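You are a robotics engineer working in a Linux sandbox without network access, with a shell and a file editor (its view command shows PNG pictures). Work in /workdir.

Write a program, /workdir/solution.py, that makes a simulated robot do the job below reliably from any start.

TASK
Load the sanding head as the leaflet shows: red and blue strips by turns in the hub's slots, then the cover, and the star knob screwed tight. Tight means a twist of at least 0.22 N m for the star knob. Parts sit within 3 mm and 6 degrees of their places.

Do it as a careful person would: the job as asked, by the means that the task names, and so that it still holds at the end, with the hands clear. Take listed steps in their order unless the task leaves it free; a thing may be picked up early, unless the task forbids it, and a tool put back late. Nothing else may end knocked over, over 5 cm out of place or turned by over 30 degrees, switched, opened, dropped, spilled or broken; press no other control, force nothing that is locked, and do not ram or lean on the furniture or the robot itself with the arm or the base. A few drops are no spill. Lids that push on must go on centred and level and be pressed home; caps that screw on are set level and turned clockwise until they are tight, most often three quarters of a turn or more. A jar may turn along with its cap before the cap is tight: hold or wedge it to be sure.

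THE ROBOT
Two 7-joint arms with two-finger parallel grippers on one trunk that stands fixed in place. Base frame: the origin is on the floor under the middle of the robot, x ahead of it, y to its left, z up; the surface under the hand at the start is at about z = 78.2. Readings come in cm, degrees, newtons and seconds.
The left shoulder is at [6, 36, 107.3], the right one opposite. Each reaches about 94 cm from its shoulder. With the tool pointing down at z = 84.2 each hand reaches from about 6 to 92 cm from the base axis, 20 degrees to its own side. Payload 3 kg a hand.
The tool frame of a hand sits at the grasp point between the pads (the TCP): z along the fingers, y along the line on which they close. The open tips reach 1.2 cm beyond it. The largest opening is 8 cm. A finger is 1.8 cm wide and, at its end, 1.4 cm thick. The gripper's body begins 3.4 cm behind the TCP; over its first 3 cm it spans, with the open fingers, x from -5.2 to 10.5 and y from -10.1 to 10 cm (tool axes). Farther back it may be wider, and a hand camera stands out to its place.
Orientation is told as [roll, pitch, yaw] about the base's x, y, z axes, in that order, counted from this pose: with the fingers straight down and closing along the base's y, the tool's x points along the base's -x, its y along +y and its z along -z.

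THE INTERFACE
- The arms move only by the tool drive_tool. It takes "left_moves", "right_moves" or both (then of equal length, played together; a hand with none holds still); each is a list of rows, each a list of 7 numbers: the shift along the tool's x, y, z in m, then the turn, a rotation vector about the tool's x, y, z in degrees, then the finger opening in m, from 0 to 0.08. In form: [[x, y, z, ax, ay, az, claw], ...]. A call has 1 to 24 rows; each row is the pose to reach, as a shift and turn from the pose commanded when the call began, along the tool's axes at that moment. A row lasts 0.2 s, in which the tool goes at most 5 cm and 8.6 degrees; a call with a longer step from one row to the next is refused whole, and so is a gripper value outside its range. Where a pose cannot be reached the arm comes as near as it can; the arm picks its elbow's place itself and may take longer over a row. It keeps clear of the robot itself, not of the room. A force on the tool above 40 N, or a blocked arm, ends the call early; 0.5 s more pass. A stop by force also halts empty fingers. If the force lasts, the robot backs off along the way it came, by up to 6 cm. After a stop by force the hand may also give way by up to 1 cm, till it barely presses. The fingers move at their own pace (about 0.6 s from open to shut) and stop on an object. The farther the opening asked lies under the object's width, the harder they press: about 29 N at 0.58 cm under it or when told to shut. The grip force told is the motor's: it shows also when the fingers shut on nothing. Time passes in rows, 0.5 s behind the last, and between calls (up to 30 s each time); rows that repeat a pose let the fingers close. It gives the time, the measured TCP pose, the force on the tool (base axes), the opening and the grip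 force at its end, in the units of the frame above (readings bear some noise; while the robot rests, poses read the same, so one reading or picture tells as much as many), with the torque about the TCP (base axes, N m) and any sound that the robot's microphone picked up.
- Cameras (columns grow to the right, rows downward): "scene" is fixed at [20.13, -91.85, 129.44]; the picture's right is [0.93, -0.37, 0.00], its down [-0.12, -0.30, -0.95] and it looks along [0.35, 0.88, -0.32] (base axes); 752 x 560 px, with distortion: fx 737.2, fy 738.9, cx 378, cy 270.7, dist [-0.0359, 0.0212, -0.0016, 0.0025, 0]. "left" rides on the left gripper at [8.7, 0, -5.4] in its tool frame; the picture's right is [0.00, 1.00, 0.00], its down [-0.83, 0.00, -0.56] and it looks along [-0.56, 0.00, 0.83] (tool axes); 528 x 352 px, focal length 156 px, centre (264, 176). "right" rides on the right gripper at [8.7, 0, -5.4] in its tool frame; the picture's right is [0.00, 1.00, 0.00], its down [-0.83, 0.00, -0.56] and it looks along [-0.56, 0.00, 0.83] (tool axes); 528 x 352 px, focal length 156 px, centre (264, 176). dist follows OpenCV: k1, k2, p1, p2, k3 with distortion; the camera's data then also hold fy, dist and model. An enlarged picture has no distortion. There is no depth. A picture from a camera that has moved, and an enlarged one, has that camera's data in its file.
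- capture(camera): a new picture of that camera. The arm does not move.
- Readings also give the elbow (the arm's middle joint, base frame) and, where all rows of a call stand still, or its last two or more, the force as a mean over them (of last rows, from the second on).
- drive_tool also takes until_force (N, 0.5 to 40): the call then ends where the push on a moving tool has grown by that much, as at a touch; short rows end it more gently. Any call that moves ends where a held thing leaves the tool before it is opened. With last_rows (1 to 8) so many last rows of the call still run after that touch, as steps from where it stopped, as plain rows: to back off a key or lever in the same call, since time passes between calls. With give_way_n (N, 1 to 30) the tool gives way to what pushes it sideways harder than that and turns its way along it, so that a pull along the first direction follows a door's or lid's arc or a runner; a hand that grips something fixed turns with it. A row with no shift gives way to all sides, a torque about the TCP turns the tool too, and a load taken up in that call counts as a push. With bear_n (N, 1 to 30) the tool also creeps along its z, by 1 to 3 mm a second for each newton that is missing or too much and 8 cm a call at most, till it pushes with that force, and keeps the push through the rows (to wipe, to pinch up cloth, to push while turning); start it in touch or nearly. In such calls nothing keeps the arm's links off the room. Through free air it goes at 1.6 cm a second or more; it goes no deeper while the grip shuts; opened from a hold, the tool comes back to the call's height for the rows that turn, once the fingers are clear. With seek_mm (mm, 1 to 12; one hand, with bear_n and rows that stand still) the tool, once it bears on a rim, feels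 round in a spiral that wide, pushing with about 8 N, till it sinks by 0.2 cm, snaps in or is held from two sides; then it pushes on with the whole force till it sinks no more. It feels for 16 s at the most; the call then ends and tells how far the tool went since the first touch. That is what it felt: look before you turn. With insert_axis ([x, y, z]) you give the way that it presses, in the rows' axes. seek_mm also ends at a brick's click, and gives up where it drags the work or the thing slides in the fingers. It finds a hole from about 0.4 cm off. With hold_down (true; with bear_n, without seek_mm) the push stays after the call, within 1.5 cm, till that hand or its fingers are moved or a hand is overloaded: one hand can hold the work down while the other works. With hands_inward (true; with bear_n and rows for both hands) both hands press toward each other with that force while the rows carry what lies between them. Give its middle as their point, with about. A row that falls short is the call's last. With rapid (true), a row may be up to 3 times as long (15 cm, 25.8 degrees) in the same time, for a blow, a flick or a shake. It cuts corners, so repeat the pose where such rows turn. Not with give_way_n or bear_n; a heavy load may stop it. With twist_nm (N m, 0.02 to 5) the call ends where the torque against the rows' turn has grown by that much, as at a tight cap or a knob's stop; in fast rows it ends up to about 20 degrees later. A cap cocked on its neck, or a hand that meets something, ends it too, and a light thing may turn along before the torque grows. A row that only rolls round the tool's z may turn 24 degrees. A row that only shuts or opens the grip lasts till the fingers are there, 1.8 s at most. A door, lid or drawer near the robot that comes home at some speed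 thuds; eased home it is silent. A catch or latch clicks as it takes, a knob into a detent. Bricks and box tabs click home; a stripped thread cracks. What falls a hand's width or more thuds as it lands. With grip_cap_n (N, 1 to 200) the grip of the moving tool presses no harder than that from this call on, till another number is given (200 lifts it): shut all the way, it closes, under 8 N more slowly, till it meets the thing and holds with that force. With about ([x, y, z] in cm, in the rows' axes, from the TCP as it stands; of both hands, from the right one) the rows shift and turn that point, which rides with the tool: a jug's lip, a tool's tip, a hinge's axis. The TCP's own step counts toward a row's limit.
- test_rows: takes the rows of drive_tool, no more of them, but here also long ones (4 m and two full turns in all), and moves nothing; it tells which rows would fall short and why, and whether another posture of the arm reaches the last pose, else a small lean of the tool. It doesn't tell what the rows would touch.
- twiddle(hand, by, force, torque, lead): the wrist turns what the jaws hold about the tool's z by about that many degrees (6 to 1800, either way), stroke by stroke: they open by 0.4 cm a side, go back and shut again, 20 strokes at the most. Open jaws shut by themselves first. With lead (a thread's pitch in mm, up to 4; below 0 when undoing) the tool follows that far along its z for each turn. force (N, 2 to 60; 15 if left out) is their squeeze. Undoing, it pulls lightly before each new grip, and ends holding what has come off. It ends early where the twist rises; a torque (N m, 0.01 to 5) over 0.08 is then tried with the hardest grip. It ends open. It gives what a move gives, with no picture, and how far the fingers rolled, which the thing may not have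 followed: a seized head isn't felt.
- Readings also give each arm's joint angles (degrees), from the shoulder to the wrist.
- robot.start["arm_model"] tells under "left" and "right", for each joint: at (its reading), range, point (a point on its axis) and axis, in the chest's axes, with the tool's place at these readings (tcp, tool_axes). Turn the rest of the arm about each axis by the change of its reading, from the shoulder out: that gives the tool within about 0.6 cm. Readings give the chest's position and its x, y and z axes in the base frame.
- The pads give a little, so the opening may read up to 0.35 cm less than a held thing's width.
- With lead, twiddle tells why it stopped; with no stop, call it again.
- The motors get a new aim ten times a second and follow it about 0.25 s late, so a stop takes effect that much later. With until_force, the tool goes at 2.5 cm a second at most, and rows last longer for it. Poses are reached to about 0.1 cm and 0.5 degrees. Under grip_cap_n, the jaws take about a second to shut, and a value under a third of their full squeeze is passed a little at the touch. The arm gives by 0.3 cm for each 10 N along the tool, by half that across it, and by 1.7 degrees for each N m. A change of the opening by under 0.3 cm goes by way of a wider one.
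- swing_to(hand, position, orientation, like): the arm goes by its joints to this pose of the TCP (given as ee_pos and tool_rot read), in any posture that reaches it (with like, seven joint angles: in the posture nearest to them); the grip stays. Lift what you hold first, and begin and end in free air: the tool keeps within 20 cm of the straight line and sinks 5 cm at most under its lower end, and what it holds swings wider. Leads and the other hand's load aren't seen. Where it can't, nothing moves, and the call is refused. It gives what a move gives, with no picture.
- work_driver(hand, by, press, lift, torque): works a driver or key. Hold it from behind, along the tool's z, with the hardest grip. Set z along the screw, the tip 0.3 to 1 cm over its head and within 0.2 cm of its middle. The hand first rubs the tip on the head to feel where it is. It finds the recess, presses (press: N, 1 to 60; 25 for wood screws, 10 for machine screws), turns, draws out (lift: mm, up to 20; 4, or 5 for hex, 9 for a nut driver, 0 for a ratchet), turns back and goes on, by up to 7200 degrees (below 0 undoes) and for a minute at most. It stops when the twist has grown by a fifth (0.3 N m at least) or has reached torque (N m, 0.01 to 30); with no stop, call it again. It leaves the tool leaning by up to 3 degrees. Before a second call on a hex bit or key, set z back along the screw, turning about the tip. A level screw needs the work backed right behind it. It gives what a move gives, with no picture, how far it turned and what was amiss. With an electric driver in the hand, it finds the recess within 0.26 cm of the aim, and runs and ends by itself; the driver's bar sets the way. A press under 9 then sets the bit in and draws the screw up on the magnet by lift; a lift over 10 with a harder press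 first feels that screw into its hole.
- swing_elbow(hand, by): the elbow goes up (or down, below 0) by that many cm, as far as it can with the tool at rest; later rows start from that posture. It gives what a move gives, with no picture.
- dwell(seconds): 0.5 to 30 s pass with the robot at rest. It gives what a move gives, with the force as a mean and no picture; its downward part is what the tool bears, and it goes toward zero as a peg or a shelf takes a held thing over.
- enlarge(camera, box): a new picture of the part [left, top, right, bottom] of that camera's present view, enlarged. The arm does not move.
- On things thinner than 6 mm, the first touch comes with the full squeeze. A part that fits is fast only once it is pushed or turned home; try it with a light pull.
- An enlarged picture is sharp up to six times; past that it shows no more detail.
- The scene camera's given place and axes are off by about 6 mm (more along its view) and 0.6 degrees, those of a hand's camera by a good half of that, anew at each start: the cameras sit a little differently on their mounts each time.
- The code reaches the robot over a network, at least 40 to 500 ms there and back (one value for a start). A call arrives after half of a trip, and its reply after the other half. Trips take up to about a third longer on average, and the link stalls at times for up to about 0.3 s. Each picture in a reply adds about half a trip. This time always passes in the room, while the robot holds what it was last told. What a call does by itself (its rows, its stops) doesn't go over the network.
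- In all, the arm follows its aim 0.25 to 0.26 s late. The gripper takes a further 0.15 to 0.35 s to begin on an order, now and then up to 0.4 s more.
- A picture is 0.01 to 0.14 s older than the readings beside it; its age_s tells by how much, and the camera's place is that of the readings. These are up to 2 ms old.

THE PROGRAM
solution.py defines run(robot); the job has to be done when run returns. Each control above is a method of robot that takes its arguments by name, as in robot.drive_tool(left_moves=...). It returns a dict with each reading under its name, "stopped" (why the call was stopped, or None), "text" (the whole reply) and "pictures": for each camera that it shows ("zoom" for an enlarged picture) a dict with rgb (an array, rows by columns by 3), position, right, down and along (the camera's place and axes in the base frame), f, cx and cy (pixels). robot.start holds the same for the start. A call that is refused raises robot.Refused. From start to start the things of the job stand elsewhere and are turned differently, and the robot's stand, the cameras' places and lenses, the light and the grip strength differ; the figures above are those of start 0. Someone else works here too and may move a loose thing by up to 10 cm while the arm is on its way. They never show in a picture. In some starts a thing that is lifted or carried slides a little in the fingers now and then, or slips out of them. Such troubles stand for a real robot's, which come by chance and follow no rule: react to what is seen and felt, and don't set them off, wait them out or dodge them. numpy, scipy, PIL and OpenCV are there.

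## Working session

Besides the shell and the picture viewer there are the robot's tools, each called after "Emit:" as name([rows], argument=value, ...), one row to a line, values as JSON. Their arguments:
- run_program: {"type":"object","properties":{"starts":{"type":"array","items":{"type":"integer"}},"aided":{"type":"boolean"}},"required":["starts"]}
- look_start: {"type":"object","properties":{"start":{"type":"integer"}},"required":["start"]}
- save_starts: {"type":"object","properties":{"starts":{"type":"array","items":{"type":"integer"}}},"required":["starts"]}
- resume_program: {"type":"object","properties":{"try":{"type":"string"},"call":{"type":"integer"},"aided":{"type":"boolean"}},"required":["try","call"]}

Start 0 reads:
time_s: 0.0
left_ee_pos: [46.45, 25.34, 113.57]
left_tool_rot: [0.0, 0.0, 0.0]
left_force: [-0.2, -0.2, -0.2]
left_moment: [0.01, -0.01, 0.0]
left_width: 8.01
left_finger_force: 0.1
left_joint angles: [5.3, -25.4, 8.2, 134.7, 3.7, 70.5, 11.5]
left_elbow: [-0.05, 35.64, 139.33]
right_ee_pos: [61.05, -14.21, 105.34]
right_tool_rot: [0.0, 0.0, 0.0]
right_force: [-0.4, 0.2, -0.3]
right_moment: [-0.03, 0.04, 0.0]
right_width: 8.01
right_finger_force: 0.0
right_joint angles: [16.1, 8.5, 5.7, 110.4, -1.0, 61.1, 22.3]
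right_elbow: [18.17, -31.57, 137.21]
chest position: [-0.0, -0.01, 107.31]
chest axes: [[1.0, -0.0002, 0.0], [0.0002, 1.0, 0.0], [0.0, 0.0, 1.0]]
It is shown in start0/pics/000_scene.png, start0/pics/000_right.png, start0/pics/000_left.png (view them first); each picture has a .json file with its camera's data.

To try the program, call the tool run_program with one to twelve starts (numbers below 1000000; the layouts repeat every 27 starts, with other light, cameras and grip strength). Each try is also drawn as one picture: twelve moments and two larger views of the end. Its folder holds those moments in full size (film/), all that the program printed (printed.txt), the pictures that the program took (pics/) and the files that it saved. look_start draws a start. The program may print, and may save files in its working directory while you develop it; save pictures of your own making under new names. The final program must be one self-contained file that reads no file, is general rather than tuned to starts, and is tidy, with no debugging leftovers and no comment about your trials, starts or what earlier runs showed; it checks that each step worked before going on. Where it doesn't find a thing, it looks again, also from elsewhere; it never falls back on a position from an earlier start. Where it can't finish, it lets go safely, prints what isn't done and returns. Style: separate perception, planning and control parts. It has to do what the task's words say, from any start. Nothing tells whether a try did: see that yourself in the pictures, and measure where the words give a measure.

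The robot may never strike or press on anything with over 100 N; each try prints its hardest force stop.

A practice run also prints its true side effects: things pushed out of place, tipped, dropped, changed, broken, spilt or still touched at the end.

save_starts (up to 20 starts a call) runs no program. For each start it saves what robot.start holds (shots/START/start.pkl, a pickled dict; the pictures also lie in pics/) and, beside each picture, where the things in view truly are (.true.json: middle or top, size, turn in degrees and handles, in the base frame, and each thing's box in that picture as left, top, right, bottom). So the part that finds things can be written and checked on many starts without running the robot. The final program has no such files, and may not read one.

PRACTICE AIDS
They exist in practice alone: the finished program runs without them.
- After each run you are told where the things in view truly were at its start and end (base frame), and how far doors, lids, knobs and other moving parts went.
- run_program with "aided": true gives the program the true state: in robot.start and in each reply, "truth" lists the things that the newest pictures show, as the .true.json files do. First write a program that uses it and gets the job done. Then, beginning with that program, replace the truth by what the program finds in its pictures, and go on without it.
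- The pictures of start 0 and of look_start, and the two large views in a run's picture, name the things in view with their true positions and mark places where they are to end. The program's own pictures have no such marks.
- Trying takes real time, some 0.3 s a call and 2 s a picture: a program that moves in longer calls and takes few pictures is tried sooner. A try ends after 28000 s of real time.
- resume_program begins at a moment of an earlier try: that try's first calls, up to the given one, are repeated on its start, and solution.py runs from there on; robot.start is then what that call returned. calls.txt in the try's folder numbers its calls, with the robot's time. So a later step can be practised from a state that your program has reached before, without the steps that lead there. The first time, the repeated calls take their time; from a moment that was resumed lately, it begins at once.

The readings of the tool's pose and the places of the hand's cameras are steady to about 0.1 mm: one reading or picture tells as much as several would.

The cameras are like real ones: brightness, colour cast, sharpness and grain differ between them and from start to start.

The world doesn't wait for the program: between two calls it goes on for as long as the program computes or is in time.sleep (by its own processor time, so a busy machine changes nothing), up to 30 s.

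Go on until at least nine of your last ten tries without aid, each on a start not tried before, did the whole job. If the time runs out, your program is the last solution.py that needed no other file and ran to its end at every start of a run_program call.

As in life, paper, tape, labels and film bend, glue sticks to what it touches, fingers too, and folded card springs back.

```bash
cd /workdir; ls -laR . | head -50; for f in start0/pics/*.json; do echo $f; cat $f; echo; done; nproc; free -g; python3 -c "import cv2, numpy, scipy; print(cv2.__version__, numpy.__version__, scipy.__version__)"
```

```text
.:
total 16
drwxr-xr-x  4 agent agent 4096 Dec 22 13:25 .
drwxr-xr-x 22 root  root  4096 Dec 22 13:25 ..
drwxr-xr-x  2 agent agent 4096 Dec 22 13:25 pics
drwxr-xr-x  3 agent agent 4096 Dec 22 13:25 start0

./pics:
total 8
drwxr-xr-x 2 agent agent 4096 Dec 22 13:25 .
drwxr-xr-x 4 agent agent 4096 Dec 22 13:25 ..

./start0:
total 12
drwxr-xr-x 3 agent agent 4096 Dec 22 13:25 .
drwxr-xr-x 4 agent agent 4096 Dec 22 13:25 ..
drwxr-xr-x 2 agent agent 4096 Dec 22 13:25 pics

./start0/pics:
total 1176
drwxr-xr-x 2 agent agent   4096 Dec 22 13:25 .
drwxr-xr-x 3 agent agent   4096 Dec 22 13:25 ..
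-rw-r--r-- 1 agent agent    187 Jan  1  1970 000_left.json
-rw-r--r-- 1 agent agent 276023 Jan  1  1970 000_left.png
-rw-r--r-- 1 agent agent    195 Jan  1  1970 000_right.json
-rw-r--r-- 1 agent agent 286157 Jan  1  1970 000_right.png
-rw-r--r-- 1 agent agent    276 Jan  1  1970 000_scene.json
-rw-r--r-- 1 agent agent 615839 Jan  1  1970 000_scene.png
start0/pics/000_left.json
{"position": [37.77, 25.4, 118.88], "right": [0.0009, 1.0, 0.0], "down": [0.827, -0.0007, 0.5623], "along": [0.5623, -0.0005, -0.827], "f": 155.5, "cx": 264.0, "cy": 176.0, "age_s": 0.04}
start0/pics/000_right.json
{"position": [52.37, -14.28, 110.7], "right": [0.0007, 1.0, -0.0002], "down": [0.8271, -0.0006, 0.5622], "along": [0.5622, -0.0005, -0.8271], "f": 155.5, "cx": 264.0, "cy": 176.0, "age_s": 0.037}
start0/pics/000_scene.json
{"position": [20.13, -91.85, 129.44], "right": [0.9299, -0.3678, 0.0], "down": [-0.1176, -0.2973, -0.9475], "along": [0.3485, 0.8811, -0.3197], "f": 737.2, "cx": 378.0, "cy": 270.7, "fy": 738.9, "dist": [-0.0359, 0.0212, -0.0016, 0.0025, 0], "model": "radial", "age_s": 0.068}
2
               total        used        free      shared  buff/cache   available
Mem:               3           0           3           0           0           3
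Swap:              0           0           0
4.12.0 2.3.5 1.16.1
```

View /workdir/start0/pics/000_scene.png

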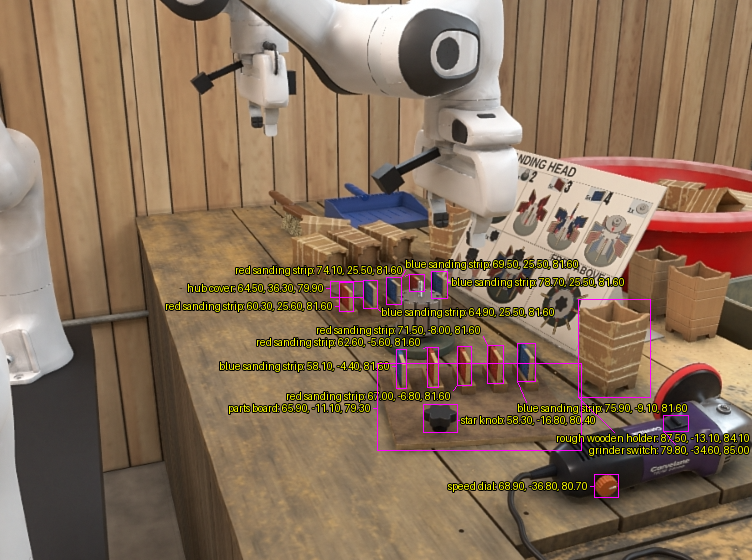

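View /workdir/start0/pics/000_right.png

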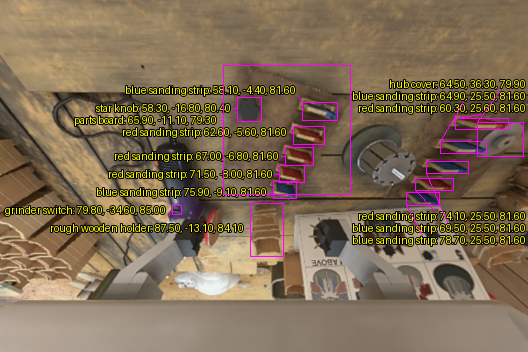

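View /workdir/start0/pics/000_left.png

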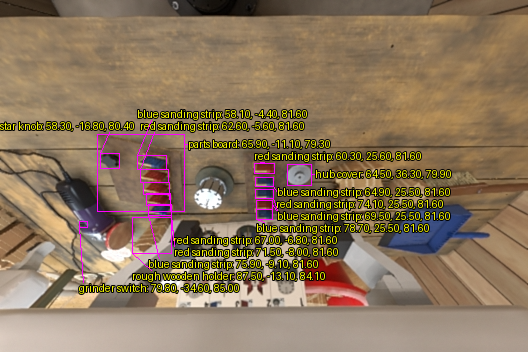

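Emit:
save_starts(starts=[0,1,2,3,4,5,6,7,8,9,10,11,12,13])

```text
shots/0: start.pkl, pics/000_scene.true.json, pics/000_right.true.json, pics/000_left.true.json
shots/1: start.pkl, pics/000_scene.true.json, pics/000_right.true.json, pics/000_left.true.json
shots/2: start.pkl, pics/000_scene.true.json, pics/000_right.true.json, pics/000_left.true.json
shots/3: start.pkl, pics/000_scene.true.json, pics/000_right.true.json, pics/000_left.true.json
shots/4: start.pkl, pics/000_scene.true.json, pics/000_right.true.json, pics/000_left.true.json
shots/5: start.pkl, pics/000_scene.true.json, pics/000_right.true.json, pics/000_left.true.json
shots/6: start.pkl, pics/000_scene.true.json, pics/000_right.true.json, pics/000_left.true.json
shots/7: start.pkl, pics/000_scene.true.json, pics/000_right.true.json, pics/000_left.true.json
shots/8: start.pkl, pics/000_scene.true.json, pics/000_right.true.json, pics/000_left.true.json
shots/9: start.pkl, pics/000_scene.true.json, pics/000_right.true.json, pics/000_left.true.json
shots/10: start.pkl, pics/000_scene.true.json, pics/000_right.true.json, pics/000_left.true.json
shots/11: start.pkl, pics/000_scene.true.json, pics/000_right.true.json, pics/000_left.true.json
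shots/12: start.pkl, pics/000_scene.true.json, pics/000_right.true.json, pics/000_left.true.json
shots/13: start.pkl, pics/000_scene.true.json, pics/000_right.true.json, pics/000_left.true.json
```

Emit:
save_starts(starts=[14,15,16,17,18,19,20,21,22,23,24,25,26])

```text
shots/14: start.pkl, pics/000_scene.true.json, pics/000_right.true.json, pics/000_left.true.json
shots/15: start.pkl, pics/000_scene.true.json, pics/000_right.true.json, pics/000_left.true.json
shots/16: start.pkl, pics/000_scene.true.json, pics/000_right.true.json, pics/000_left.true.json
shots/17: start.pkl, pics/000_scene.true.json, pics/000_right.true.json, pics/000_left.true.json
shots/18: start.pkl, pics/000_scene.true.json, pics/000_right.true.json, pics/000_left.true.json
shots/19: start.pkl, pics/000_scene.true.json, pics/000_right.true.json, pics/000_left.true.json
shots/20: start.pkl, pics/000_scene.true.json, pics/000_right.true.json, pics/000_left.true.json
shots/21: start.pkl, pics/000_scene.true.json, pics/000_right.true.json, pics/000_left.true.json
shots/22: start.pkl, pics/000_scene.true.json, pics/000_right.true.json, pics/000_left.true.json
shots/23: start.pkl, pics/000_scene.true.json, pics/000_right.true.json, pics/000_left.true.json
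shots/24: start.pkl, pics/000_scene.true.json, pics/000_right.true.json, pics/000_left.true.json
shots/25: start.pkl, pics/000_scene.true.json, pics/000_right.true.json, pics/000_left.true.json
shots/26: start.pkl, pics/000_scene.true.json, pics/000_right.true.json, pics/000_left.true.json
```

```bash
cd /workdir; ls shots/0 shots/0/pics; cat shots/0/pics/000_right.true.json; echo; python3 -c "
import pickle
d=pickle.load(open('shots/0/start.pkl','rb'))
for k,v in d.items():
    if k=='pictures':
        for c,p in v.items(): print(c,{a:(b if a!='rgb' else b.shape) for a,b in p.items()})
    else: print(k,v)
"
```

```text
shots/0:
pics
start.pkl

shots/0/pics:
000_left.json
000_left.png
000_left.true.json
000_right.json
000_right.png
000_right.true.json
000_scene.json
000_scene.png
000_scene.true.json
{"time_s": 0.0, "things": [{"name": "red sanding strip", "centre": [60.3, 25.6, 81.6], "size": [5.2, 0.9, 4.9], "yaw": -90.0, "tilt": 0, "foot_top_z": [79.1, 84.0], "box": [455, 118, 508, 129]}, {"name": "blue sanding strip", "centre": [64.9, 25.5, 81.6], "size": [5.2, 0.9, 4.9], "yaw": -90.0, "tilt": 0, "foot_top_z": [79.1, 84.0], "box": [440, 141, 486, 153]}, {"name": "red sanding strip", "centre": [74.1, 25.5, 81.6], "size": [5.2, 0.9, 4.9], "yaw": -90.0, "tilt": 0, "foot_top_z": [79.1, 84.0], "box": [415, 178, 453, 190]}, {"name": "blue sanding strip", "centre": [69.5, 25.5, 81.6], "size": [5.2, 0.9, 4.9], "yaw": -90.0, "tilt": 0, "foot_top_z": [79.1, 84.0], "box": [426, 161, 468, 173]}, {"name": "red sanding strip", "centre": [62.6, -5.6, 81.6], "size": [5.2, 0.9, 4.9], "yaw": -105.0, "tilt": 0, "foot_top_z": [79.1, 84.0], "box": [293, 126, 324, 144]}, {"name": "blue sanding strip", "centre": [78.7, 25.5, 81.6], "size": [5.2, 0.9, 4.9], "yaw": -90.0, "tilt": 0, "foot_top_z":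 [79.1, 84.0], "box": [406, 192, 439, 205]}, {"name": "red sanding strip", "centre": [67.0, -6.8, 81.6], "size": [5.2, 0.9, 4.9], "yaw": -105.0, "tilt": 0, "foot_top_z": [79.1, 84.0], "box": [285, 147, 313, 165]}, {"name": "blue sanding strip", "centre": [58.1, -4.4, 81.6], "size": [5.2, 0.9, 4.9], "yaw": -105.0, "tilt": 0, "foot_top_z": [79.1, 84.0], "box": [302, 102, 337, 120]}, {"name": "red sanding strip", "centre": [71.5, -8.0, 81.6], "size": [5.2, 0.9, 4.9], "yaw": -105.0, "tilt": 0, "foot_top_z": [79.1, 84.0], "box": [279, 165, 304, 182]}, {"name": "blue sanding strip", "centre": [75.9, -9.1, 81.6], "size": [5.2, 0.9, 4.9], "yaw": -105.0, "tilt": 0, "foot_top_z": [79.1, 84.0], "box": [273, 181, 296, 198]}, {"name": "hub cover", "centre": [64.5, 36.3, 79.9], "size": [7.4, 7.0, 1.6], "yaw": -173.0, "tilt": 0, "foot_top_z": [79.1, 80.7], "box": [477, 122, 523, 156]}, {"name": "star knob", "centre": [58.3, -16.8, 80.4], "size": [4.1, 3.6, 2.6], "yaw": -147.0, "tilt": 0, "foot_top_z": [79.1, 81.7], "box": [237, 97, 261, 121]}, {"name": "parts board", "centre": [65.9, -11.1, 79.3], "size": [21.0, 24.0, 2.3], "yaw": -105.0, "tilt": 0, "foot_top_z": [78.2, 80.5], "box": [223, 65, 350, 194]}, {"name": "rough wooden holder", "centre": [87.5, -13.1, 84.1], "size": [7.0, 7.0, 11.8], "yaw": -82.0, "tilt": 0, "foot_top_z": [78.2, 90.0], "box": [250, 203, 283, 256]}, {"name": "speed dial", "centre": [68.9, -36.8, 80.7], "handles": [[68.9, -36.9, 80.7]], "moves": "turns", "axis": [0.07, 0.99, 0.13], "pivot": [68.9, -36.4, 80.8], "now": 90.0, "shut_open": [0.0, 180.0]}, {"name": "grinder switch", "centre": [79.8, -34.6, 85.0], "handles": [[79.8, -34.6, 85.5]], "moves": "slides", "axis": [1.0, -0.08, 0.06], "now": -0.0, "shut_open": [0.0, 1.2], "box": [172, 205, 181, 214]}]}
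stopped None
text time_s: 0.0
left_ee_pos: [46.45, 25.34, 113.57]
left_tool_rot: [0.0, 0.0, 0.0]
left_force: [-0.2, -0.2, -0.2]
left_moment: [0.01, -0.01, 0.0]
left_width: 8.01
left_finger_force: 0.1
left_joint angles: [5.3, -25.4, 8.2, 134.7, 3.7, 70.5, 11.5]
left_elbow: [-0.05, 35.64, 139.33]
right_ee_pos: [61.05, -14.21, 105.34]
right_tool_rot: [0.0, 0.0, 0.0]
right_force: [-0.4, 0.2, -0.3]
right_moment: [-0.03, 0.04, 0.0]
right_width: 8.01
right_finger_force: 0.0
right_joint angles: [16.1, 8.5, 5.7, 110.4, -1.0, 61.1, 22.3]
right_elbow: [18.17, -31.57, 137.21]
chest position: [-0.0, -0.01, 107.31]
chest axes: [[1.0, -0.0002, 0.0], [0.0002, 1.0, 0.0], [0.0, 0.0, 1.0]]
time_s 0.0
left_ee_pos [46.45, 25.34, 113.57]
left_tool_rot [0.0, 0.0, 0.0]
left_force [-0.2, -0.2, -0.2]
left_moment [0.01, -0.01, 0.0]
left_width 8.01
left_finger_force 0.1
left_joint angles [5.3, -25.4, 8.2, 134.7, 3.7, 70.5, 11.5]
left_elbow [-0.05, 35.64, 139.33]
right_ee_pos [61.05, -14.21, 105.34]
right_tool_rot [0.0, 0.0, 0.0]
right_force [-0.4, 0.2, -0.3]
right_moment [-0.03, 0.04, 0.0]
right_width 8.01
right_finger_force 0.0
right_joint angles [16.1, 8.5, 5.7, 110.4, -1.0, 61.1, 22.3]
right_elbow [18.17, -31.57, 137.21]
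chest position [-0.0, -0.01, 107.31]
chest axes [[1.0, -0.0002, 0.0], [0.0002, 1.0, 0.0], [0.0, 0.0, 1.0]]
scene {'position': array([ 20.13, -91.85, 129.44]), 'right': array([ 0.9299, -0.3678,  0.    ]), 'down': array([-0.1176, -0.2973, -0.9475]), 'along': array([ 0.3485,  0.8811, -0.3197]), 'f': 737.2, 'cx': 378.0, 'cy': 270.7, 'fy': 738.9, 'dist': array([-0.0359,  0.0212, -0.0016,  0.0025,  0.    ]), 'model': 'radial', 'age_s': 0.068, 'rgb': (560, 752, 3)}
right {'position': array([ 52.37, -14.28, 110.7 ]), 'right': array([ 7.e-04,  1.e+00, -2.e-04]), 'down': array([ 8.271e-01, -6.000e-04,  5.622e-01]), 'along': array([ 5.622e-01, -5.000e-04, -8.271e-01]), 'f': 155.5, 'cx': 264.0, 'cy': 176.0, 'age_s': 0.037, 'rgb': (352, 528, 3)}
left {'position': array([ 37.77,  25.4 , 118.88]), 'right': array([9.e-04, 1.e+00, 0.e+00]), 'down': array([ 8.270e-01, -7.000e-04,  5.623e-01]), 'along': array([ 5.623e-01, -5.000e-04, -8.270e-01]), 'f': 155.5, 'cx': 264.0, 'cy': 176.0, 'age_s': 0.04, 'rgb': (352, 528, 3)}
arm_model {'left': {'at': [5.32, -25.36, 8.21, 134.69, 3.72, 70.48, 11.49], 'range': [[-164.0, 164.0], [-99.0, 99.0], [-164.0, 164.0], [6.0, 174.0], [-164.0, 164.0], [-33.0, 179.0], [-209.0, 119.0]], 'point': [[6.0, 36.0, 0.0], [6.0, 36.0, 0.0], [-7.47, 37.25, 28.56], [-0.24, 35.4, 32.05], [37.82, 27.11, 26.98], [37.82, 27.11, 26.98], [46.44, 25.35, 16.28]], 'axis': [[0.0, 0.0, -1.0], [0.0927, 0.9957, 0.0], [0.4264, -0.0397, -0.9037], [0.2202, 0.9735, 0.0612], [-0.9236, 0.1879, 0.3342], [0.1994, 0.9799, 0.0], [0.0001, 0.0, 1.0]], 'slides': [False, False, False, False, False, False, False], 'tcp': [46.44, 25.35, 6.28], 'tool_axes': [[-1.0, 0.0002, 0.0001], [0.0002, 1.0, 0.0], [-0.0001, 0.0, -1.0]]}, 'right': {'at': [16.14, 8.48, 5.71, 110.43, -0.96, 61.13, 22.27], 'range':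 [[-164.0, 164.0], [-99.0, 99.0], [-164.0, 164.0], [6.0, 174.0], [-164.0, 164.0], [-33.0, 179.0], [-209.0, 119.0]], 'point': [[6.0, -36.0, 0.0], [6.0, -36.0, 0.0], [10.48, -34.7, 31.25], [18.05, -31.66, 30.04], [52.91, -17.54, 18.73], [52.91, -17.54, 18.73], [61.06, -14.21, 8.03]], 'axis': [[0.0, 0.0, 1.0], [-0.278, 0.9606, 0.0], [0.1417, 0.041, 0.9891], [-0.3711, 0.9285, 0.0147], [0.8105, 0.3316, -0.4828], [-0.3787, 0.9255, 0.0], [0.0001, 0.0, -1.0]], 'slides': [False, False, False, False, False, False, False], 'tcp': [61.06, -14.21, -1.97], 'tool_axes': [[-1.0, 0.0002, -0.0001], [0.0002, 1.0, 0.0], [0.0001, 0.0, -1.0]]}}
```

```bash
cd /workdir; cat > summ.py <<'E'
import json,pickle,sys
for s in range(27):
    T={}
    for c in ('scene','left','right'):
        for t in json.load(open(f'shots/{s}/pics/000_{c}.true.json'))['things']:
            T[(t['name'],tuple(t['centre']))]=t
    d=pickle.load(open(f'shots/{s}/start.pkl','rb'))
    print('==',s,d['left_ee_pos'],d['right_ee_pos'],d['left_tool_rot'],d['right_tool_rot'],d['chest position'], d['pictures']['scene']['position'])
    st=[t for k,t in T.items() if 'strip' in k[0]]
    print('  strips',len(st),sum('red' in t['name'] for t in st),set((tuple(t['size']),t['yaw'],tuple(t['foot_top_z'])) for t in st))
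    for k,t in sorted(T.items()):
        if 'strip' in k[0] or k[0] in('speed dial','grinder switch'): continue
        print('  ',t['name'],t['centre'],t.get('size'),t.get('yaw'),t.get('foot_top_z'))
E
python3 summ.py
python3 -c "
from PIL import Image
im=Image.new('RGB',(752*2,560*2))
for i in range(4): im.paste(Image.open(f'shots/{i}/pics/000_scene.png'),((i%2)*752,(i//2)*560))
im.save('m.png')"
```

```text
== 0 [46.45, 25.34, 113.57] [61.05, -14.21, 105.34] [0.0, 0.0, 0.0] [0.0, 0.0, 0.0] [-0.0, -0.01, 107.31] [ 20.13 -91.85 129.44]
  strips 10 5 {((5.2, 0.9, 4.9), -90.0, (79.1, 84.0)), ((5.2, 0.9, 4.9), -105.0, (79.1, 84.0))}
   hub cover [64.5, 36.3, 79.9] [7.4, 7.0, 1.6] -173.0 [79.1, 80.7]
   parts board [65.9, -11.1, 79.3] [21.0, 24.0, 2.3] -105.0 [78.2, 80.5]
   rough wooden holder [87.5, -13.1, 84.1] [7.0, 7.0, 11.8] -82.0 [78.2, 90.0]
   star knob [58.3, -16.8, 80.4] [4.1, 3.6, 2.6] -147.0 [79.1, 81.7]
== 1 [56.39, 13.66, 114.6] [41.95, -30.11, 110.05] [0.0, 0.0, 0.0] [0.0, 0.0, 0.0] [-0.0, 0.0, 107.29] [ 58.21 -83.96 123.92]
  strips 10 5 {((5.2, 0.9, 4.9), -91.0, (79.1, 84.0)), ((5.2, 0.9, 4.9), -85.0, (79.1, 84.0))}
   hub cover [72.8, 15.8, 79.9] [7.4, 7.0, 1.6] 29.0 [79.1, 80.7]
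   parts board [78.5, 10.9, 79.3] [21.0, 24.0, 2.3] -91.0 [78.2, 80.5]
   rough wooden holder [73.5, 32.0, 81.4] [7.0, 7.0, 11.8] -160.0 [77.6, 85.2]
   star knob [72.3, -34.0, 80.4] [4.1, 3.6, 2.6] -51.0 [79.1, 81.7]
== 2 [57.97, 18.68, 113.14] [51.89, -23.08, 105.65] [0.0, 0.0, 0.0] [0.0, 0.0, 0.0] [-0.01, 0.0, 107.3] [ 41.77  71.8  126.58]
  strips 10 5 {((5.2, 0.9, 4.9), -101.0, (79.1, 84.0)), ((5.2, 0.9, 4.9), -84.0, (79.1, 84.0))}
   hub cover [63.1, 24.1, 79.9] [7.4, 7.0, 1.6] -103.0 [79.1, 80.7]
   parts board [66.7, -21.6, 79.3] [21.0, 24.0, 2.3] -101.0 [78.2, 80.5]
   parts board [70.6, 20.8, 79.3] [21.0, 24.0, 2.3] -84.0 [78.2, 80.5]
   rough wooden holder [63.5, 42.0, 81.4] [7.0, 7.0, 11.8] -160.0 [77.6, 85.2]
   slotted hub [67.5, 0.0, 83.8] [12.0, 12.0, 11.3] -90.0 [78.2, 89.5]
   star knob [62.7, -24.0, 80.4] [4.1, 3.6, 2.6] 49.0 [79.1, 81.7]
== 3 [58.84, 19.95, 106.28] [57.39, -22.76, 105.04] [0.0, 0.0, 0.0] [0.0, 0.0, 0.0] [0.01, -0.02, 107.29] [ 38.16  76.14 111.47]
  strips 10 5 {((5.2, 0.9, 4.9), -95.0, (79.1, 84.0)), ((5.2, 0.9, 4.9), -84.0, (79.1, 84.0))}
   hub cover [73.0, 25.4, 79.9] [7.4, 7.0, 1.6] 174.0 [79.1, 80.7]
   parts board [77.6, 20.8, 79.3] [21.0, 24.0, 2.3] -84.0 [78.2, 80.5]
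   parts board [78.5, -20.4, 79.3] [21.0, 24.0, 2.3] -95.0 [78.2, 80.5]
   rough wooden holder [73.5, 42.0, 81.4] [7.0, 7.0, 11.8] -160.0 [77.6, 85.2]
   slotted hub [77.5, 0.0, 83.8] [12.0, 12.0, 11.3] -90.0 [78.2, 89.5]
   star knob [71.5, -28.8, 80.4] [4.1, 3.6, 2.6] 53.0 [79.1, 81.7]
== 4 [52.33, 31.64, 111.13] [51.45, -10.11, 108.6] [0.0, 0.0, 0.0] [0.0, 0.0, 0.0] [0.02, 0.0, 107.3] [ 37.65  81.79 121.86]
  strips 10 5 {((5.2, 0.9, 4.9), -95.0, (79.1, 84.0)), ((5.2, 0.9, 4.9), -89.0, (79.1, 84.0))}
   hub cover [69.8, 34.6, 79.9] [7.4, 7.0, 1.6] -95.0 [79.1, 80.7]
   parts board [71.4, 29.4, 79.3] [21.0, 24.0, 2.3] -95.0 [78.2, 80.5]
   parts board [71.5, -9.7, 79.3] [21.0, 24.0, 2.3] -89.0 [78.2, 80.5]
   rough wooden holder [68.5, 52.0, 81.4] [7.0, 7.0, 11.8] -160.0 [77.6, 85.2]
   slotted hub [72.5, 10.0, 83.8] [12.0, 12.0, 11.3] -90.0 [78.2, 89.5]
   star knob [67.3, -18.0, 80.4] [4.1, 3.6, 2.6] 152.0 [79.1, 81.7]
== 5 [57.12, 23.16, 111.9] [63.06, -25.86, 106.42] [0.0, 0.0, 0.0] [0.0, 0.0, 0.0] [0.01, 0.01, 107.31] [  31.09 -100.17  129.05]
  strips 10 5 {((5.2, 0.9, 4.9), -93.0, (79.1, 84.0)), ((5.2, 0.9, 4.9), -86.0, (79.1, 84.0))}
   angle grinder [81.4, -38.8, 81.6] [29.1, 7.2, 7.7] -4.0 [76.7, 86.5]
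   hub cover [80.0, 32.1, 79.9] [7.4, 7.0, 1.6] 164.0 [79.1, 80.7]
   parts board [70.5, -17.2, 79.3] [21.0, 24.0, 2.3] -93.0 [78.2, 80.5]
   star knob [71.1, -23.6, 80.4] [4.1, 3.6, 2.6] -83.0 [79.1, 81.7]
== 6 [60.77, 21.38, 112.98] [62.7, -23.52, 109.86] [0.0, 0.0, 0.0] [0.0, 0.0, 0.0] [0.01, -0.0, 107.28] [ 32.3  -80.85 118.82]
  strips 10 5 {((5.2, 0.9, 4.9), -91.0, (79.1, 84.0)), ((5.2, 0.9, 4.9), -90.0, (79.1, 84.0))}
   hub cover [67.4, 24.8, 79.9] [7.4, 7.0, 1.6] 44.0 [79.1, 80.7]
   parts board [69.5, -20.0, 79.3] [21.0, 24.0, 2.3] -90.0 [78.2, 80.5]
   parts board [71.7, 19.1, 79.3] [21.0, 24.0, 2.3] -91.0 [78.2, 80.5]
   rough wooden holder [87.5, -23.1, 84.1] [7.0, 7.0, 11.8] -82.0 [78.2, 90.0]
   star knob [55.4, -35.8, 79.5] [4.1, 3.6, 2.6] -155.0 [78.2, 80.8]
== 7 [64.19, 22.13, 109.59] [58.05, -25.01, 113.86] [0.0, 0.0, 0.0] [0.0, 0.0, 0.0] [0.01, -0.01, 107.31] [  8.99 -68.82 114.95]
  strips 10 5 {((5.2, 0.9, 4.9), -92.0, (79.1, 84.0))}
   hub cover [63.1, 20.7, 79.9] [7.4, 7.0, 1.6] 90.0 [79.1, 80.7]
   parts board [66.3, -23.8, 79.3] [21.0, 24.0, 2.3] -92.0 [78.2, 80.5]
   parts board [69.8, 15.7, 79.3] [21.0, 24.0, 2.3] -92.0 [78.2, 80.5]
   rough wooden holder [63.5, 37.0, 81.4] [7.0, 7.0, 11.8] -160.0 [77.6, 85.2]
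   rough wooden holder [72.0, 39.0, 81.4] [7.0, 7.0, 11.8] -162.0 [77.6, 85.2]
   star knob [58.6, -35.6, 79.7] [4.1, 3.6, 2.6] 137.0 [76.8, 82.7]
== 8 [48.94, 18.28, 115.31] [49.27, -17.31, 109.22] [0.0, 0.0, 0.0] [0.0, 0.0, 0.0] [-0.01, -0.01, 107.3] [ 11.33  62.41 121.55]
  strips 10 5 {((5.2, 0.9, 4.9), -85.0, (79.1, 84.0)), ((5.2, 0.9, 4.9), -95.0, (79.1, 84.0))}
   hub cover [61.4, 28.7, 79.9] [7.4, 7.0, 1.6] -27.0 [79.1, 80.7]
   parts board [67.2, 20.2, 79.3] [21.0, 24.0, 2.3] -95.0 [78.2, 80.5]
   parts board [67.4, -22.0, 79.3] [21.0, 24.0, 2.3] -85.0 [78.2, 80.5]
   rough wooden holder [63.5, 42.0, 81.4] [7.0, 7.0, 11.8] -160.0 [77.6, 85.2]
   slotted hub [67.5, 0.0, 83.8] [12.0, 12.0, 11.3] -90.0 [78.2, 89.5]
   star knob [65.4, -30.3, 80.4] [4.1, 3.6, 2.6] 1.0 [79.1, 81.7]
== 9 [59.53, 29.68, 109.37] [52.97, -14.04, 108.36] [0.0, 0.0, 0.0] [0.0, 0.0, 0.0] [0.0, -0.0, 107.3] [ 25.91  75.24 117.79]
  strips 10 5 {((5.2, 0.9, 4.9), -92.0, (79.1, 84.0)), ((5.2, 0.9, 4.9), -73.0, (79.1, 84.0))}
   hub cover [62.4, 30.0, 79.9] [7.4, 7.0, 1.6] 43.0 [79.1, 80.7]
   parts board [66.8, -16.3, 79.3] [21.0, 24.0, 2.3] -73.0 [78.2, 80.5]
   parts board [68.5, 24.1, 79.3] [21.0, 24.0, 2.3] -92.0 [78.2, 80.5]
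   rough wooden holder [63.5, 47.0, 81.4] [7.0, 7.0, 11.8] -160.0 [77.6, 85.2]
   slotted hub [67.5, 5.0, 83.8] [12.0, 12.0, 11.3] -90.0 [78.2, 89.5]
   star knob [64.7, -20.0, 80.4] [4.1, 3.6, 2.6] -115.0 [79.1, 81.7]
== 10 [48.89, 21.37, 112.23] [62.38, -30.72, 109.67] [0.0, 0.0, 0.0] [0.0, 0.0, 0.0] [0.02, -0.01, 107.29] [ 48.51  72.38 127.39]
  strips 10 5 {((5.2, 0.9, 4.9), -91.0, (79.1, 84.0)), ((5.2, 0.9, 4.9), -92.0, (79.1, 84.0))}
   angle grinder [76.4, -48.8, 81.6] [29.1, 7.2, 7.7] -4.0 [76.7, 86.5]
   hub cover [63.1, 23.3, 79.9] [7.4, 7.0, 1.6] 75.0 [79.1, 80.7]
   parts board [69.9, -26.1, 79.3] [21.0, 24.0, 2.3] -91.0 [78.2, 80.5]
   rough wooden holder [87.5, -28.1, 84.1] [7.0, 7.0, 11.8] -82.0 [78.2, 90.0]
   star knob [72.5, -35.4, 80.4] [4.1, 3.6, 2.6] 120.0 [79.1, 81.7]
== 11 [51.7, 15.27, 113.2] [52.75, -33.84, 107.7] [0.0, 0.0, 0.0] [0.0, 0.0, 0.0] [0.01, 0.02, 107.28] [ 11.22 -69.56 113.22]
  strips 10 5 {((5.2, 0.9, 4.9), -88.0, (79.1, 84.0)), ((5.2, 0.9, 4.9), -90.0, (79.1, 84.0))}
   angle grinder [76.4, -48.7, 81.6] [29.1, 7.2, 7.7] -4.0 [76.7, 86.5]
   hub cover [64.6, 24.4, 79.9] [7.4, 7.0, 1.6] 77.0 [79.1, 80.7]
   parts board [66.4, 15.1, 79.3] [21.0, 24.0, 2.3] -88.0 [78.2, 80.5]
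   parts board [66.9, -24.8, 79.3] [21.0, 24.0, 2.3] -90.0 [78.2, 80.5]
   star knob [69.3, -30.8, 80.4] [4.1, 3.6, 2.6] -34.0 [79.1, 81.7]
== 12 [44.08, 27.28, 108.56] [51.76, -16.39, 107.33] [0.0, 0.0, 0.0] [0.0, 0.0, 0.0] [0.01, 0.0, 107.32] [ 33.17  81.61 127.66]
  strips 10 5 {((5.2, 0.9, 4.9), -90.0, (79.1, 84.0)), ((5.2, 0.9, 4.9), -92.0, (79.1, 84.0))}
   hub cover [72.0, 38.2, 79.9] [7.4, 7.0, 1.6] -53.0 [79.1, 80.7]
   parts board [66.3, -10.7, 79.3] [21.0, 24.0, 2.3] -92.0 [78.2, 80.5]
   parts board [70.1, 29.8, 79.3] [21.0, 24.0, 2.3] -90.0 [78.2, 80.5]
   slotted hub [67.5, 10.0, 83.8] [12.0, 12.0, 11.3] -90.0 [78.2, 89.5]
   star knob [59.1, -18.0, 80.4] [4.1, 3.6, 2.6] -48.0 [79.1, 81.7]
== 13 [50.94, 16.22, 104.69] [49.37, -26.97, 107.22] [0.0, 0.0, 0.0] [0.0, 0.0, 0.0] [0.02, 0.01, 107.29] [ 25.93 -78.58 117.32]
  strips 10 5 {((5.2, 0.9, 4.9), -85.0, (79.1, 84.0)), ((5.2, 0.9, 4.9), -92.0, (79.1, 84.0))}
   hub cover [61.3, 25.3, 79.9] [7.4, 7.0, 1.6] 139.0 [79.1, 80.7]
   parts board [66.6, -19.5, 79.3] [21.0, 24.0, 2.3] -85.0 [78.2, 80.5]
   parts board [67.8, 18.5, 79.3] [21.0, 24.0, 2.3] -92.0 [78.2, 80.5]
   rough wooden holder [63.5, 42.0, 81.4] [7.0, 7.0, 11.8] -160.0 [77.6, 85.2]
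   slotted hub [67.5, 0.0, 83.8] [12.0, 12.0, 11.3] -90.0 [78.2, 89.5]
   star knob [64.1, -32.3, 79.7] [4.1, 3.6, 2.6] -163.0 [77.5, 81.9]
== 14 [48.81, 28.96, 110.4] [58.75, -15.23, 112.42] [0.0, 0.0, 0.0] [0.0, 0.0, 0.0] [-0.01, -0.01, 107.3] [ 43.4   84.29 126.23]
  strips 10 5 {((5.2, 0.9, 4.9), -91.0, (79.1, 84.0)), ((5.2, 0.9, 4.9), -90.0, (79.1, 84.0))}
   hub cover [79.1, 35.9, 79.9] [7.4, 7.0, 1.6] 22.0 [79.1, 80.7]
   parts board [74.5, -10.0, 79.3] [21.0, 24.0, 2.3] -90.0 [78.2, 80.5]
   parts board [76.3, 30.2, 79.3] [21.0, 24.0, 2.3] -91.0 [78.2, 80.5]
   rough wooden holder [68.5, 52.0, 81.4] [7.0, 7.0, 11.8] -160.0 [77.6, 85.2]
   slotted hub [72.5, 10.0, 83.8] [12.0, 12.0, 11.3] -90.0 [78.2, 89.5]
   star knob [81.7, -24.7, 79.5] [4.1, 3.6, 2.6] -88.0 [78.2, 80.8]
== 15 [52.62, 14.25, 110.85] [48.32, -24.96, 106.81] [0.0, 0.0, 0.0] [0.0, 0.0, 0.0] [0.0, 0.01, 107.28] [ 10.55  58.07 112.06]
  strips 10 5 {((5.2, 0.9, 4.9), -82.0, (79.1, 84.0)), ((5.2, 0.9, 4.9), -97.0, (79.1, 84.0))}
   hub cover [67.6, 23.4, 79.9] [7.4, 7.0, 1.6] 22.0 [79.1, 80.7]
   parts board [67.7, -26.0, 79.3] [21.0, 24.0, 2.3] -97.0 [78.2, 80.5]
   parts board [70.2, 15.7, 79.3] [21.0, 24.0, 2.3] -82.0 [78.2, 80.5]
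   rough wooden holder [63.5, 37.0, 81.4] [7.0, 7.0, 11.8] -160.0 [77.6, 85.2]
   slotted hub [67.5, -5.0, 83.8] [12.0, 12.0, 11.3] -90.0 [78.2, 89.5]
   star knob [63.1, -28.9, 80.4] [4.1, 3.6, 2.6] -115.0 [79.1, 81.7]
== 16 [67.75, 14.37, 104.86] [48.22, -27.8, 115.24] [0.0, 0.0, 0.0] [0.0, 0.0, 0.0] [0.0, 0.01, 107.31] [ 16.48 -69.64 121.97]
  strips 10 5 {((5.2, 0.9, 4.9), -93.0, (79.1, 84.0)), ((5.2, 0.9, 4.9), -92.0, (79.1, 84.0))}
   hub cover [82.6, 15.8, 79.9] [7.4, 7.0, 1.6] 154.0 [79.1, 80.7]
   parts board [79.9, 11.2, 79.3] [21.0, 24.0, 2.3] -92.0 [78.2, 80.5]
   rough wooden holder [73.5, 32.0, 81.4] [7.0, 7.0, 11.8] -160.0 [77.6, 85.2]
   rough wooden holder [82.0, 34.0, 81.4] [7.0, 7.0, 11.8] -162.0 [77.6, 85.2]
   slotted hub [77.5, -10.0, 83.8] [12.0, 12.0, 11.3] -90.0 [78.2, 89.5]
   star knob [68.6, -39.5, 80.4] [4.1, 3.6, 2.6] 132.0 [79.1, 81.7]
== 17 [63.03, 23.57, 110.01] [62.47, -26.12, 107.06] [0.0, 0.0, 0.0] [0.0, 0.0, 0.0] [0.03, -0.0, 107.29] [ 23.35  60.93 120.38]
  strips 10 5 {((5.2, 0.9, 4.9), -80.0, (79.1, 84.0)), ((5.2, 0.9, 4.9), -92.0, (79.1, 84.0))}
   hub cover [69.9, 20.6, 79.9] [7.4, 7.0, 1.6] -154.0 [79.1, 80.7]
   parts board [72.6, -25.5, 79.3] [21.0, 24.0, 2.3] -80.0 [78.2, 80.5]
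   parts board [73.2, 14.5, 79.3] [21.0, 24.0, 2.3] -92.0 [78.2, 80.5]
   rough wooden holder [68.5, 37.0, 81.4] [7.0, 7.0, 11.8] -160.0 [77.6, 85.2]
   slotted hub [72.5, -5.0, 83.8] [12.0, 12.0, 11.3] -90.0 [78.2, 89.5]
   star knob [76.7, -38.7, 80.0] [4.1, 3.6, 2.6] -169.0 [77.3, 82.6]
== 18 [52.46, 34.51, 107.5] [49.68, -13.8, 108.13] [0.0, 0.0, 0.0] [0.0, 0.0, 0.0] [0.01, 0.0, 107.3] [ 40.23 -57.78 128.15]
  strips 10 5 {((5.2, 0.9, 4.9), -87.0, (79.1, 84.0)), ((5.2, 0.9, 4.9), -86.0, (79.1, 84.0))}
   hub cover [73.6, 37.3, 79.9] [7.4, 7.0, 1.6] -96.0 [79.1, 80.7]
   parts board [66.4, -12.3, 79.3] [21.0, 24.0, 2.3] -87.0 [78.2, 80.5]
   parts board [71.9, 30.0, 79.3] [21.0, 24.0, 2.3] -86.0 [78.2, 80.5]
   rough wooden holder [63.5, 52.0, 81.4] [7.0, 7.0, 11.8] -160.0 [77.6, 85.2]
   rough wooden holder [72.0, 54.0, 81.4] [7.0, 7.0, 11.8] -162.0 [77.6, 85.2]
   star knob [60.3, -14.7, 80.4] [4.1, 3.6, 2.6] 32.0 [79.1, 81.7]
== 19 [53.07, 27.68, 105.48] [58.18, -19.57, 115.08] [0.0, 0.0, 0.0] [0.0, 0.0, 0.0] [0.0, 0.0, 107.31] [ 23.96 -62.75 119.31]
  strips 10 5 {((5.2, 0.9, 4.9), -85.0, (79.1, 84.0)), ((5.2, 0.9, 4.9), -89.0, (79.1, 84.0))}
   hub cover [75.1, 28.7, 79.9] [7.4, 7.0, 1.6] -153.0 [79.1, 80.7]
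   parts board [71.5, -19.7, 79.3] [21.0, 24.0, 2.3] -89.0 [78.2, 80.5]
   parts board [76.9, 20.5, 79.3] [21.0, 24.0, 2.3] -85.0 [78.2, 80.5]
   rough wooden holder [68.5, 42.0, 81.4] [7.0, 7.0, 11.8] -160.0 [77.6, 85.2]
   rough wooden holder [77.0, 44.0, 81.4] [7.0, 7.0, 11.8] -162.0 [77.6, 85.2]
   star knob [74.4, -27.3, 80.4] [4.1, 3.6, 2.6] -99.0 [79.1, 81.7]
== 20 [65.92, 15.18, 107.22] [46.54, -28.96, 113.76] [0.0, 0.0, 0.0] [0.0, 0.0, 0.0] [-0.0, 0.0, 107.3] [ 38.7  -80.62 117.61]
  strips 10 5 {((5.2, 0.9, 4.9), -88.0, (79.1, 84.0)), ((5.2, 0.9, 4.9), -92.0, (79.1, 84.0))}
   hub cover [78.5, 21.5, 79.9] [7.4, 7.0, 1.6] -15.0 [79.1, 80.7]
   parts board [75.7, 15.2, 79.3] [21.0, 24.0, 2.3] -88.0 [78.2, 80.5]
   rough wooden holder [68.5, 37.0, 81.4] [7.0, 7.0, 11.8] -160.0 [77.6, 85.2]
   rough wooden holder [77.0, 39.0, 81.4] [7.0, 7.0, 11.8] -162.0 [77.6, 85.2]
   slotted hub [72.5, -5.0, 83.8] [12.0, 12.0, 11.3] -90.0 [78.2, 89.5]
   star knob [69.7, -34.8, 80.4] [4.1, 3.6, 2.6] 75.0 [79.1, 81.7]
== 21 [57.78, 23.84, 112.41] [59.0, -20.71, 105.1] [0.0, 0.0, 0.0] [0.0, 0.0, 0.0] [0.02, 0.0, 107.3] [ 44.6  -73.88 122.16]
  strips 10 5 {((5.2, 0.9, 4.9), -87.0, (79.1, 84.0)), ((5.2, 0.9, 4.9), -89.0, (79.1, 84.0))}
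   hub cover [76.1, 25.6, 79.9] [7.4, 7.0, 1.6] -134.0 [79.1, 80.7]
   parts board [76.6, -24.5, 79.3] [21.0, 24.0, 2.3] -87.0 [78.2, 80.5]
   parts board [78.7, 18.3, 79.3] [21.0, 24.0, 2.3] -89.0 [78.2, 80.5]
   rough wooden holder [73.5, 42.0, 81.4] [7.0, 7.0, 11.8] -160.0 [77.6, 85.2]
   slotted hub [77.5, 0.0, 83.8] [12.0, 12.0, 11.3] -90.0 [78.2, 89.5]
   star knob [79.2, -27.4, 80.4] [4.1, 3.6, 2.6] -31.0 [79.1, 81.7]
== 22 [56.97, 18.21, 115.52] [51.86, -26.25, 113.27] [0.0, 0.0, 0.0] [0.0, 0.0, 0.0] [-0.01, -0.02, 107.3] [ 13.42  56.3  122.68]
  strips 10 5 {((5.2, 0.9, 4.9), -85.0, (79.1, 84.0)), ((5.2, 0.9, 4.9), -87.0, (79.1, 84.0))}
   hub cover [63.8, 20.7, 79.9] [7.4, 7.0, 1.6] 108.0 [79.1, 80.7]
   parts board [67.7, 15.7, 79.3] [21.0, 24.0, 2.3] -85.0 [78.2, 80.5]
   parts board [68.0, -24.1, 79.3] [21.0, 24.0, 2.3] -87.0 [78.2, 80.5]
   rough wooden holder [63.5, 37.0, 81.4] [7.0, 7.0, 11.8] -160.0 [77.6, 85.2]
   slotted hub [67.5, -5.0, 83.8] [12.0, 12.0, 11.3] -90.0 [78.2, 89.5]
   star knob [63.7, -39.6, 79.5] [4.1, 3.6, 2.6] -97.0 [78.2, 80.8]
== 23 [57.97, 21.21, 111.92] [53.3, -25.02, 110.24] [0.0, 0.0, 0.0] [0.0, 0.0, 0.0] [0.0, 0.0, 107.29] [ 13.92 -69.29 131.55]
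  strips 10 5 {((5.2, 0.9, 4.9), -85.0, (79.1, 84.0)), ((5.2, 0.9, 4.9), -90.0, (79.1, 84.0))}
   hub cover [73.3, 18.1, 79.9] [7.4, 7.0, 1.6] -37.0 [79.1, 80.7]
   parts board [73.1, 11.8, 79.3] [21.0, 24.0, 2.3] -85.0 [78.2, 80.5]
   rough wooden holder [68.5, 32.0, 81.4] [7.0, 7.0, 11.8] -160.0 [77.6, 85.2]
   rough wooden holder [77.0, 34.0, 81.4] [7.0, 7.0, 11.8] -162.0 [77.6, 85.2]
   slotted hub [72.5, -10.0, 83.8] [12.0, 12.0, 11.3] -90.0 [78.2, 89.5]
   star knob [69.3, -44.4, 79.5] [4.1, 3.6, 2.6] 168.0 [78.2, 80.8]
== 24 [62.38, 31.65, 111.83] [56.56, -28.35, 112.99] [0.0, 0.0, 0.0] [0.0, 0.0, 0.0] [0.0, -0.01, 107.31] [ 45.01  72.59 130.9 ]
  strips 10 5 {((5.2, 0.9, 4.9), -88.0, (79.1, 84.0)), ((5.2, 0.9, 4.9), -104.0, (79.1, 84.0))}
   hub cover [76.1, 29.7, 79.9] [7.4, 7.0, 1.6] -88.0 [79.1, 80.7]
   parts board [72.0, -21.9, 79.3] [21.0, 24.0, 2.3] -104.0 [78.2, 80.5]
   parts board [76.1, 20.1, 79.3] [21.0, 24.0, 2.3] -88.0 [78.2, 80.5]
   rough wooden holder [68.5, 42.0, 81.4] [7.0, 7.0, 11.8] -160.0 [77.6, 85.2]
   rough wooden holder [77.0, 44.0, 81.4] [7.0, 7.0, 11.8] -162.0 [77.6, 85.2]
   star knob [65.2, -29.3, 80.4] [4.1, 3.6, 2.6] 145.0 [79.1, 81.7]
== 25 [63.54, 20.03, 104.68] [57.85, -25.49, 105.27] [0.0, 0.0, 0.0] [0.0, 0.0, 0.0] [-0.01, 0.0, 107.31] [ 31.5   69.83 130.08]
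  strips 10 5 {((5.2, 0.9, 4.9), -91.0, (79.1, 84.0)), ((5.2, 0.9, 4.9), -88.0, (79.1, 84.0))}
   hub cover [69.3, 26.5, 79.9] [7.4, 7.0, 1.6] 81.0 [79.1, 80.7]
   parts board [67.0, 19.4, 79.3] [21.0, 24.0, 2.3] -91.0 [78.2, 80.5]
   parts board [67.8, -19.3, 79.3] [21.0, 24.0, 2.3] -88.0 [78.2, 80.5]
   rough wooden holder [63.5, 42.0, 81.4] [7.0, 7.0, 11.8] -160.0 [77.6, 85.2]
   slotted hub [67.5, 0.0, 83.8] [12.0, 12.0, 11.3] -90.0 [78.2, 89.5]
   star knob [65.2, -28.8, 80.4] [4.1, 3.6, 2.6] 110.0 [79.1, 81.7]
== 26 [52.64, 23.19, 115.34] [48.6, -17.32, 111.31] [0.0, 0.0, 0.0] [0.0, 0.0, 0.0] [0.01, -0.0, 107.3] [ 41.98  74.98 123.8 ]
  strips 10 5 {((5.2, 0.9, 4.9), -94.0, (79.1, 84.0)), ((5.2, 0.9, 4.9), -90.0, (79.1, 84.0))}
   hub cover [63.8, 27.1, 79.9] [7.4, 7.0, 1.6] -54.0 [79.1, 80.7]
   parts board [68.3, 20.7, 79.3] [21.0, 24.0, 2.3] -94.0 [78.2, 80.5]
   parts board [69.5, -20.0, 79.3] [21.0, 24.0, 2.3] -90.0 [78.2, 80.5]
   rough wooden holder [63.5, 42.0, 81.4] [7.0, 7.0, 11.8] -160.0 [77.6, 85.2]
   slotted hub [67.5, 0.0, 83.8] [12.0, 12.0, 11.3] -90.0 [78.2, 89.5]
   star knob [52.6, -31.3, 79.5] [4.1, 3.6, 2.6] -32.0 [78.2, 80.8]
```

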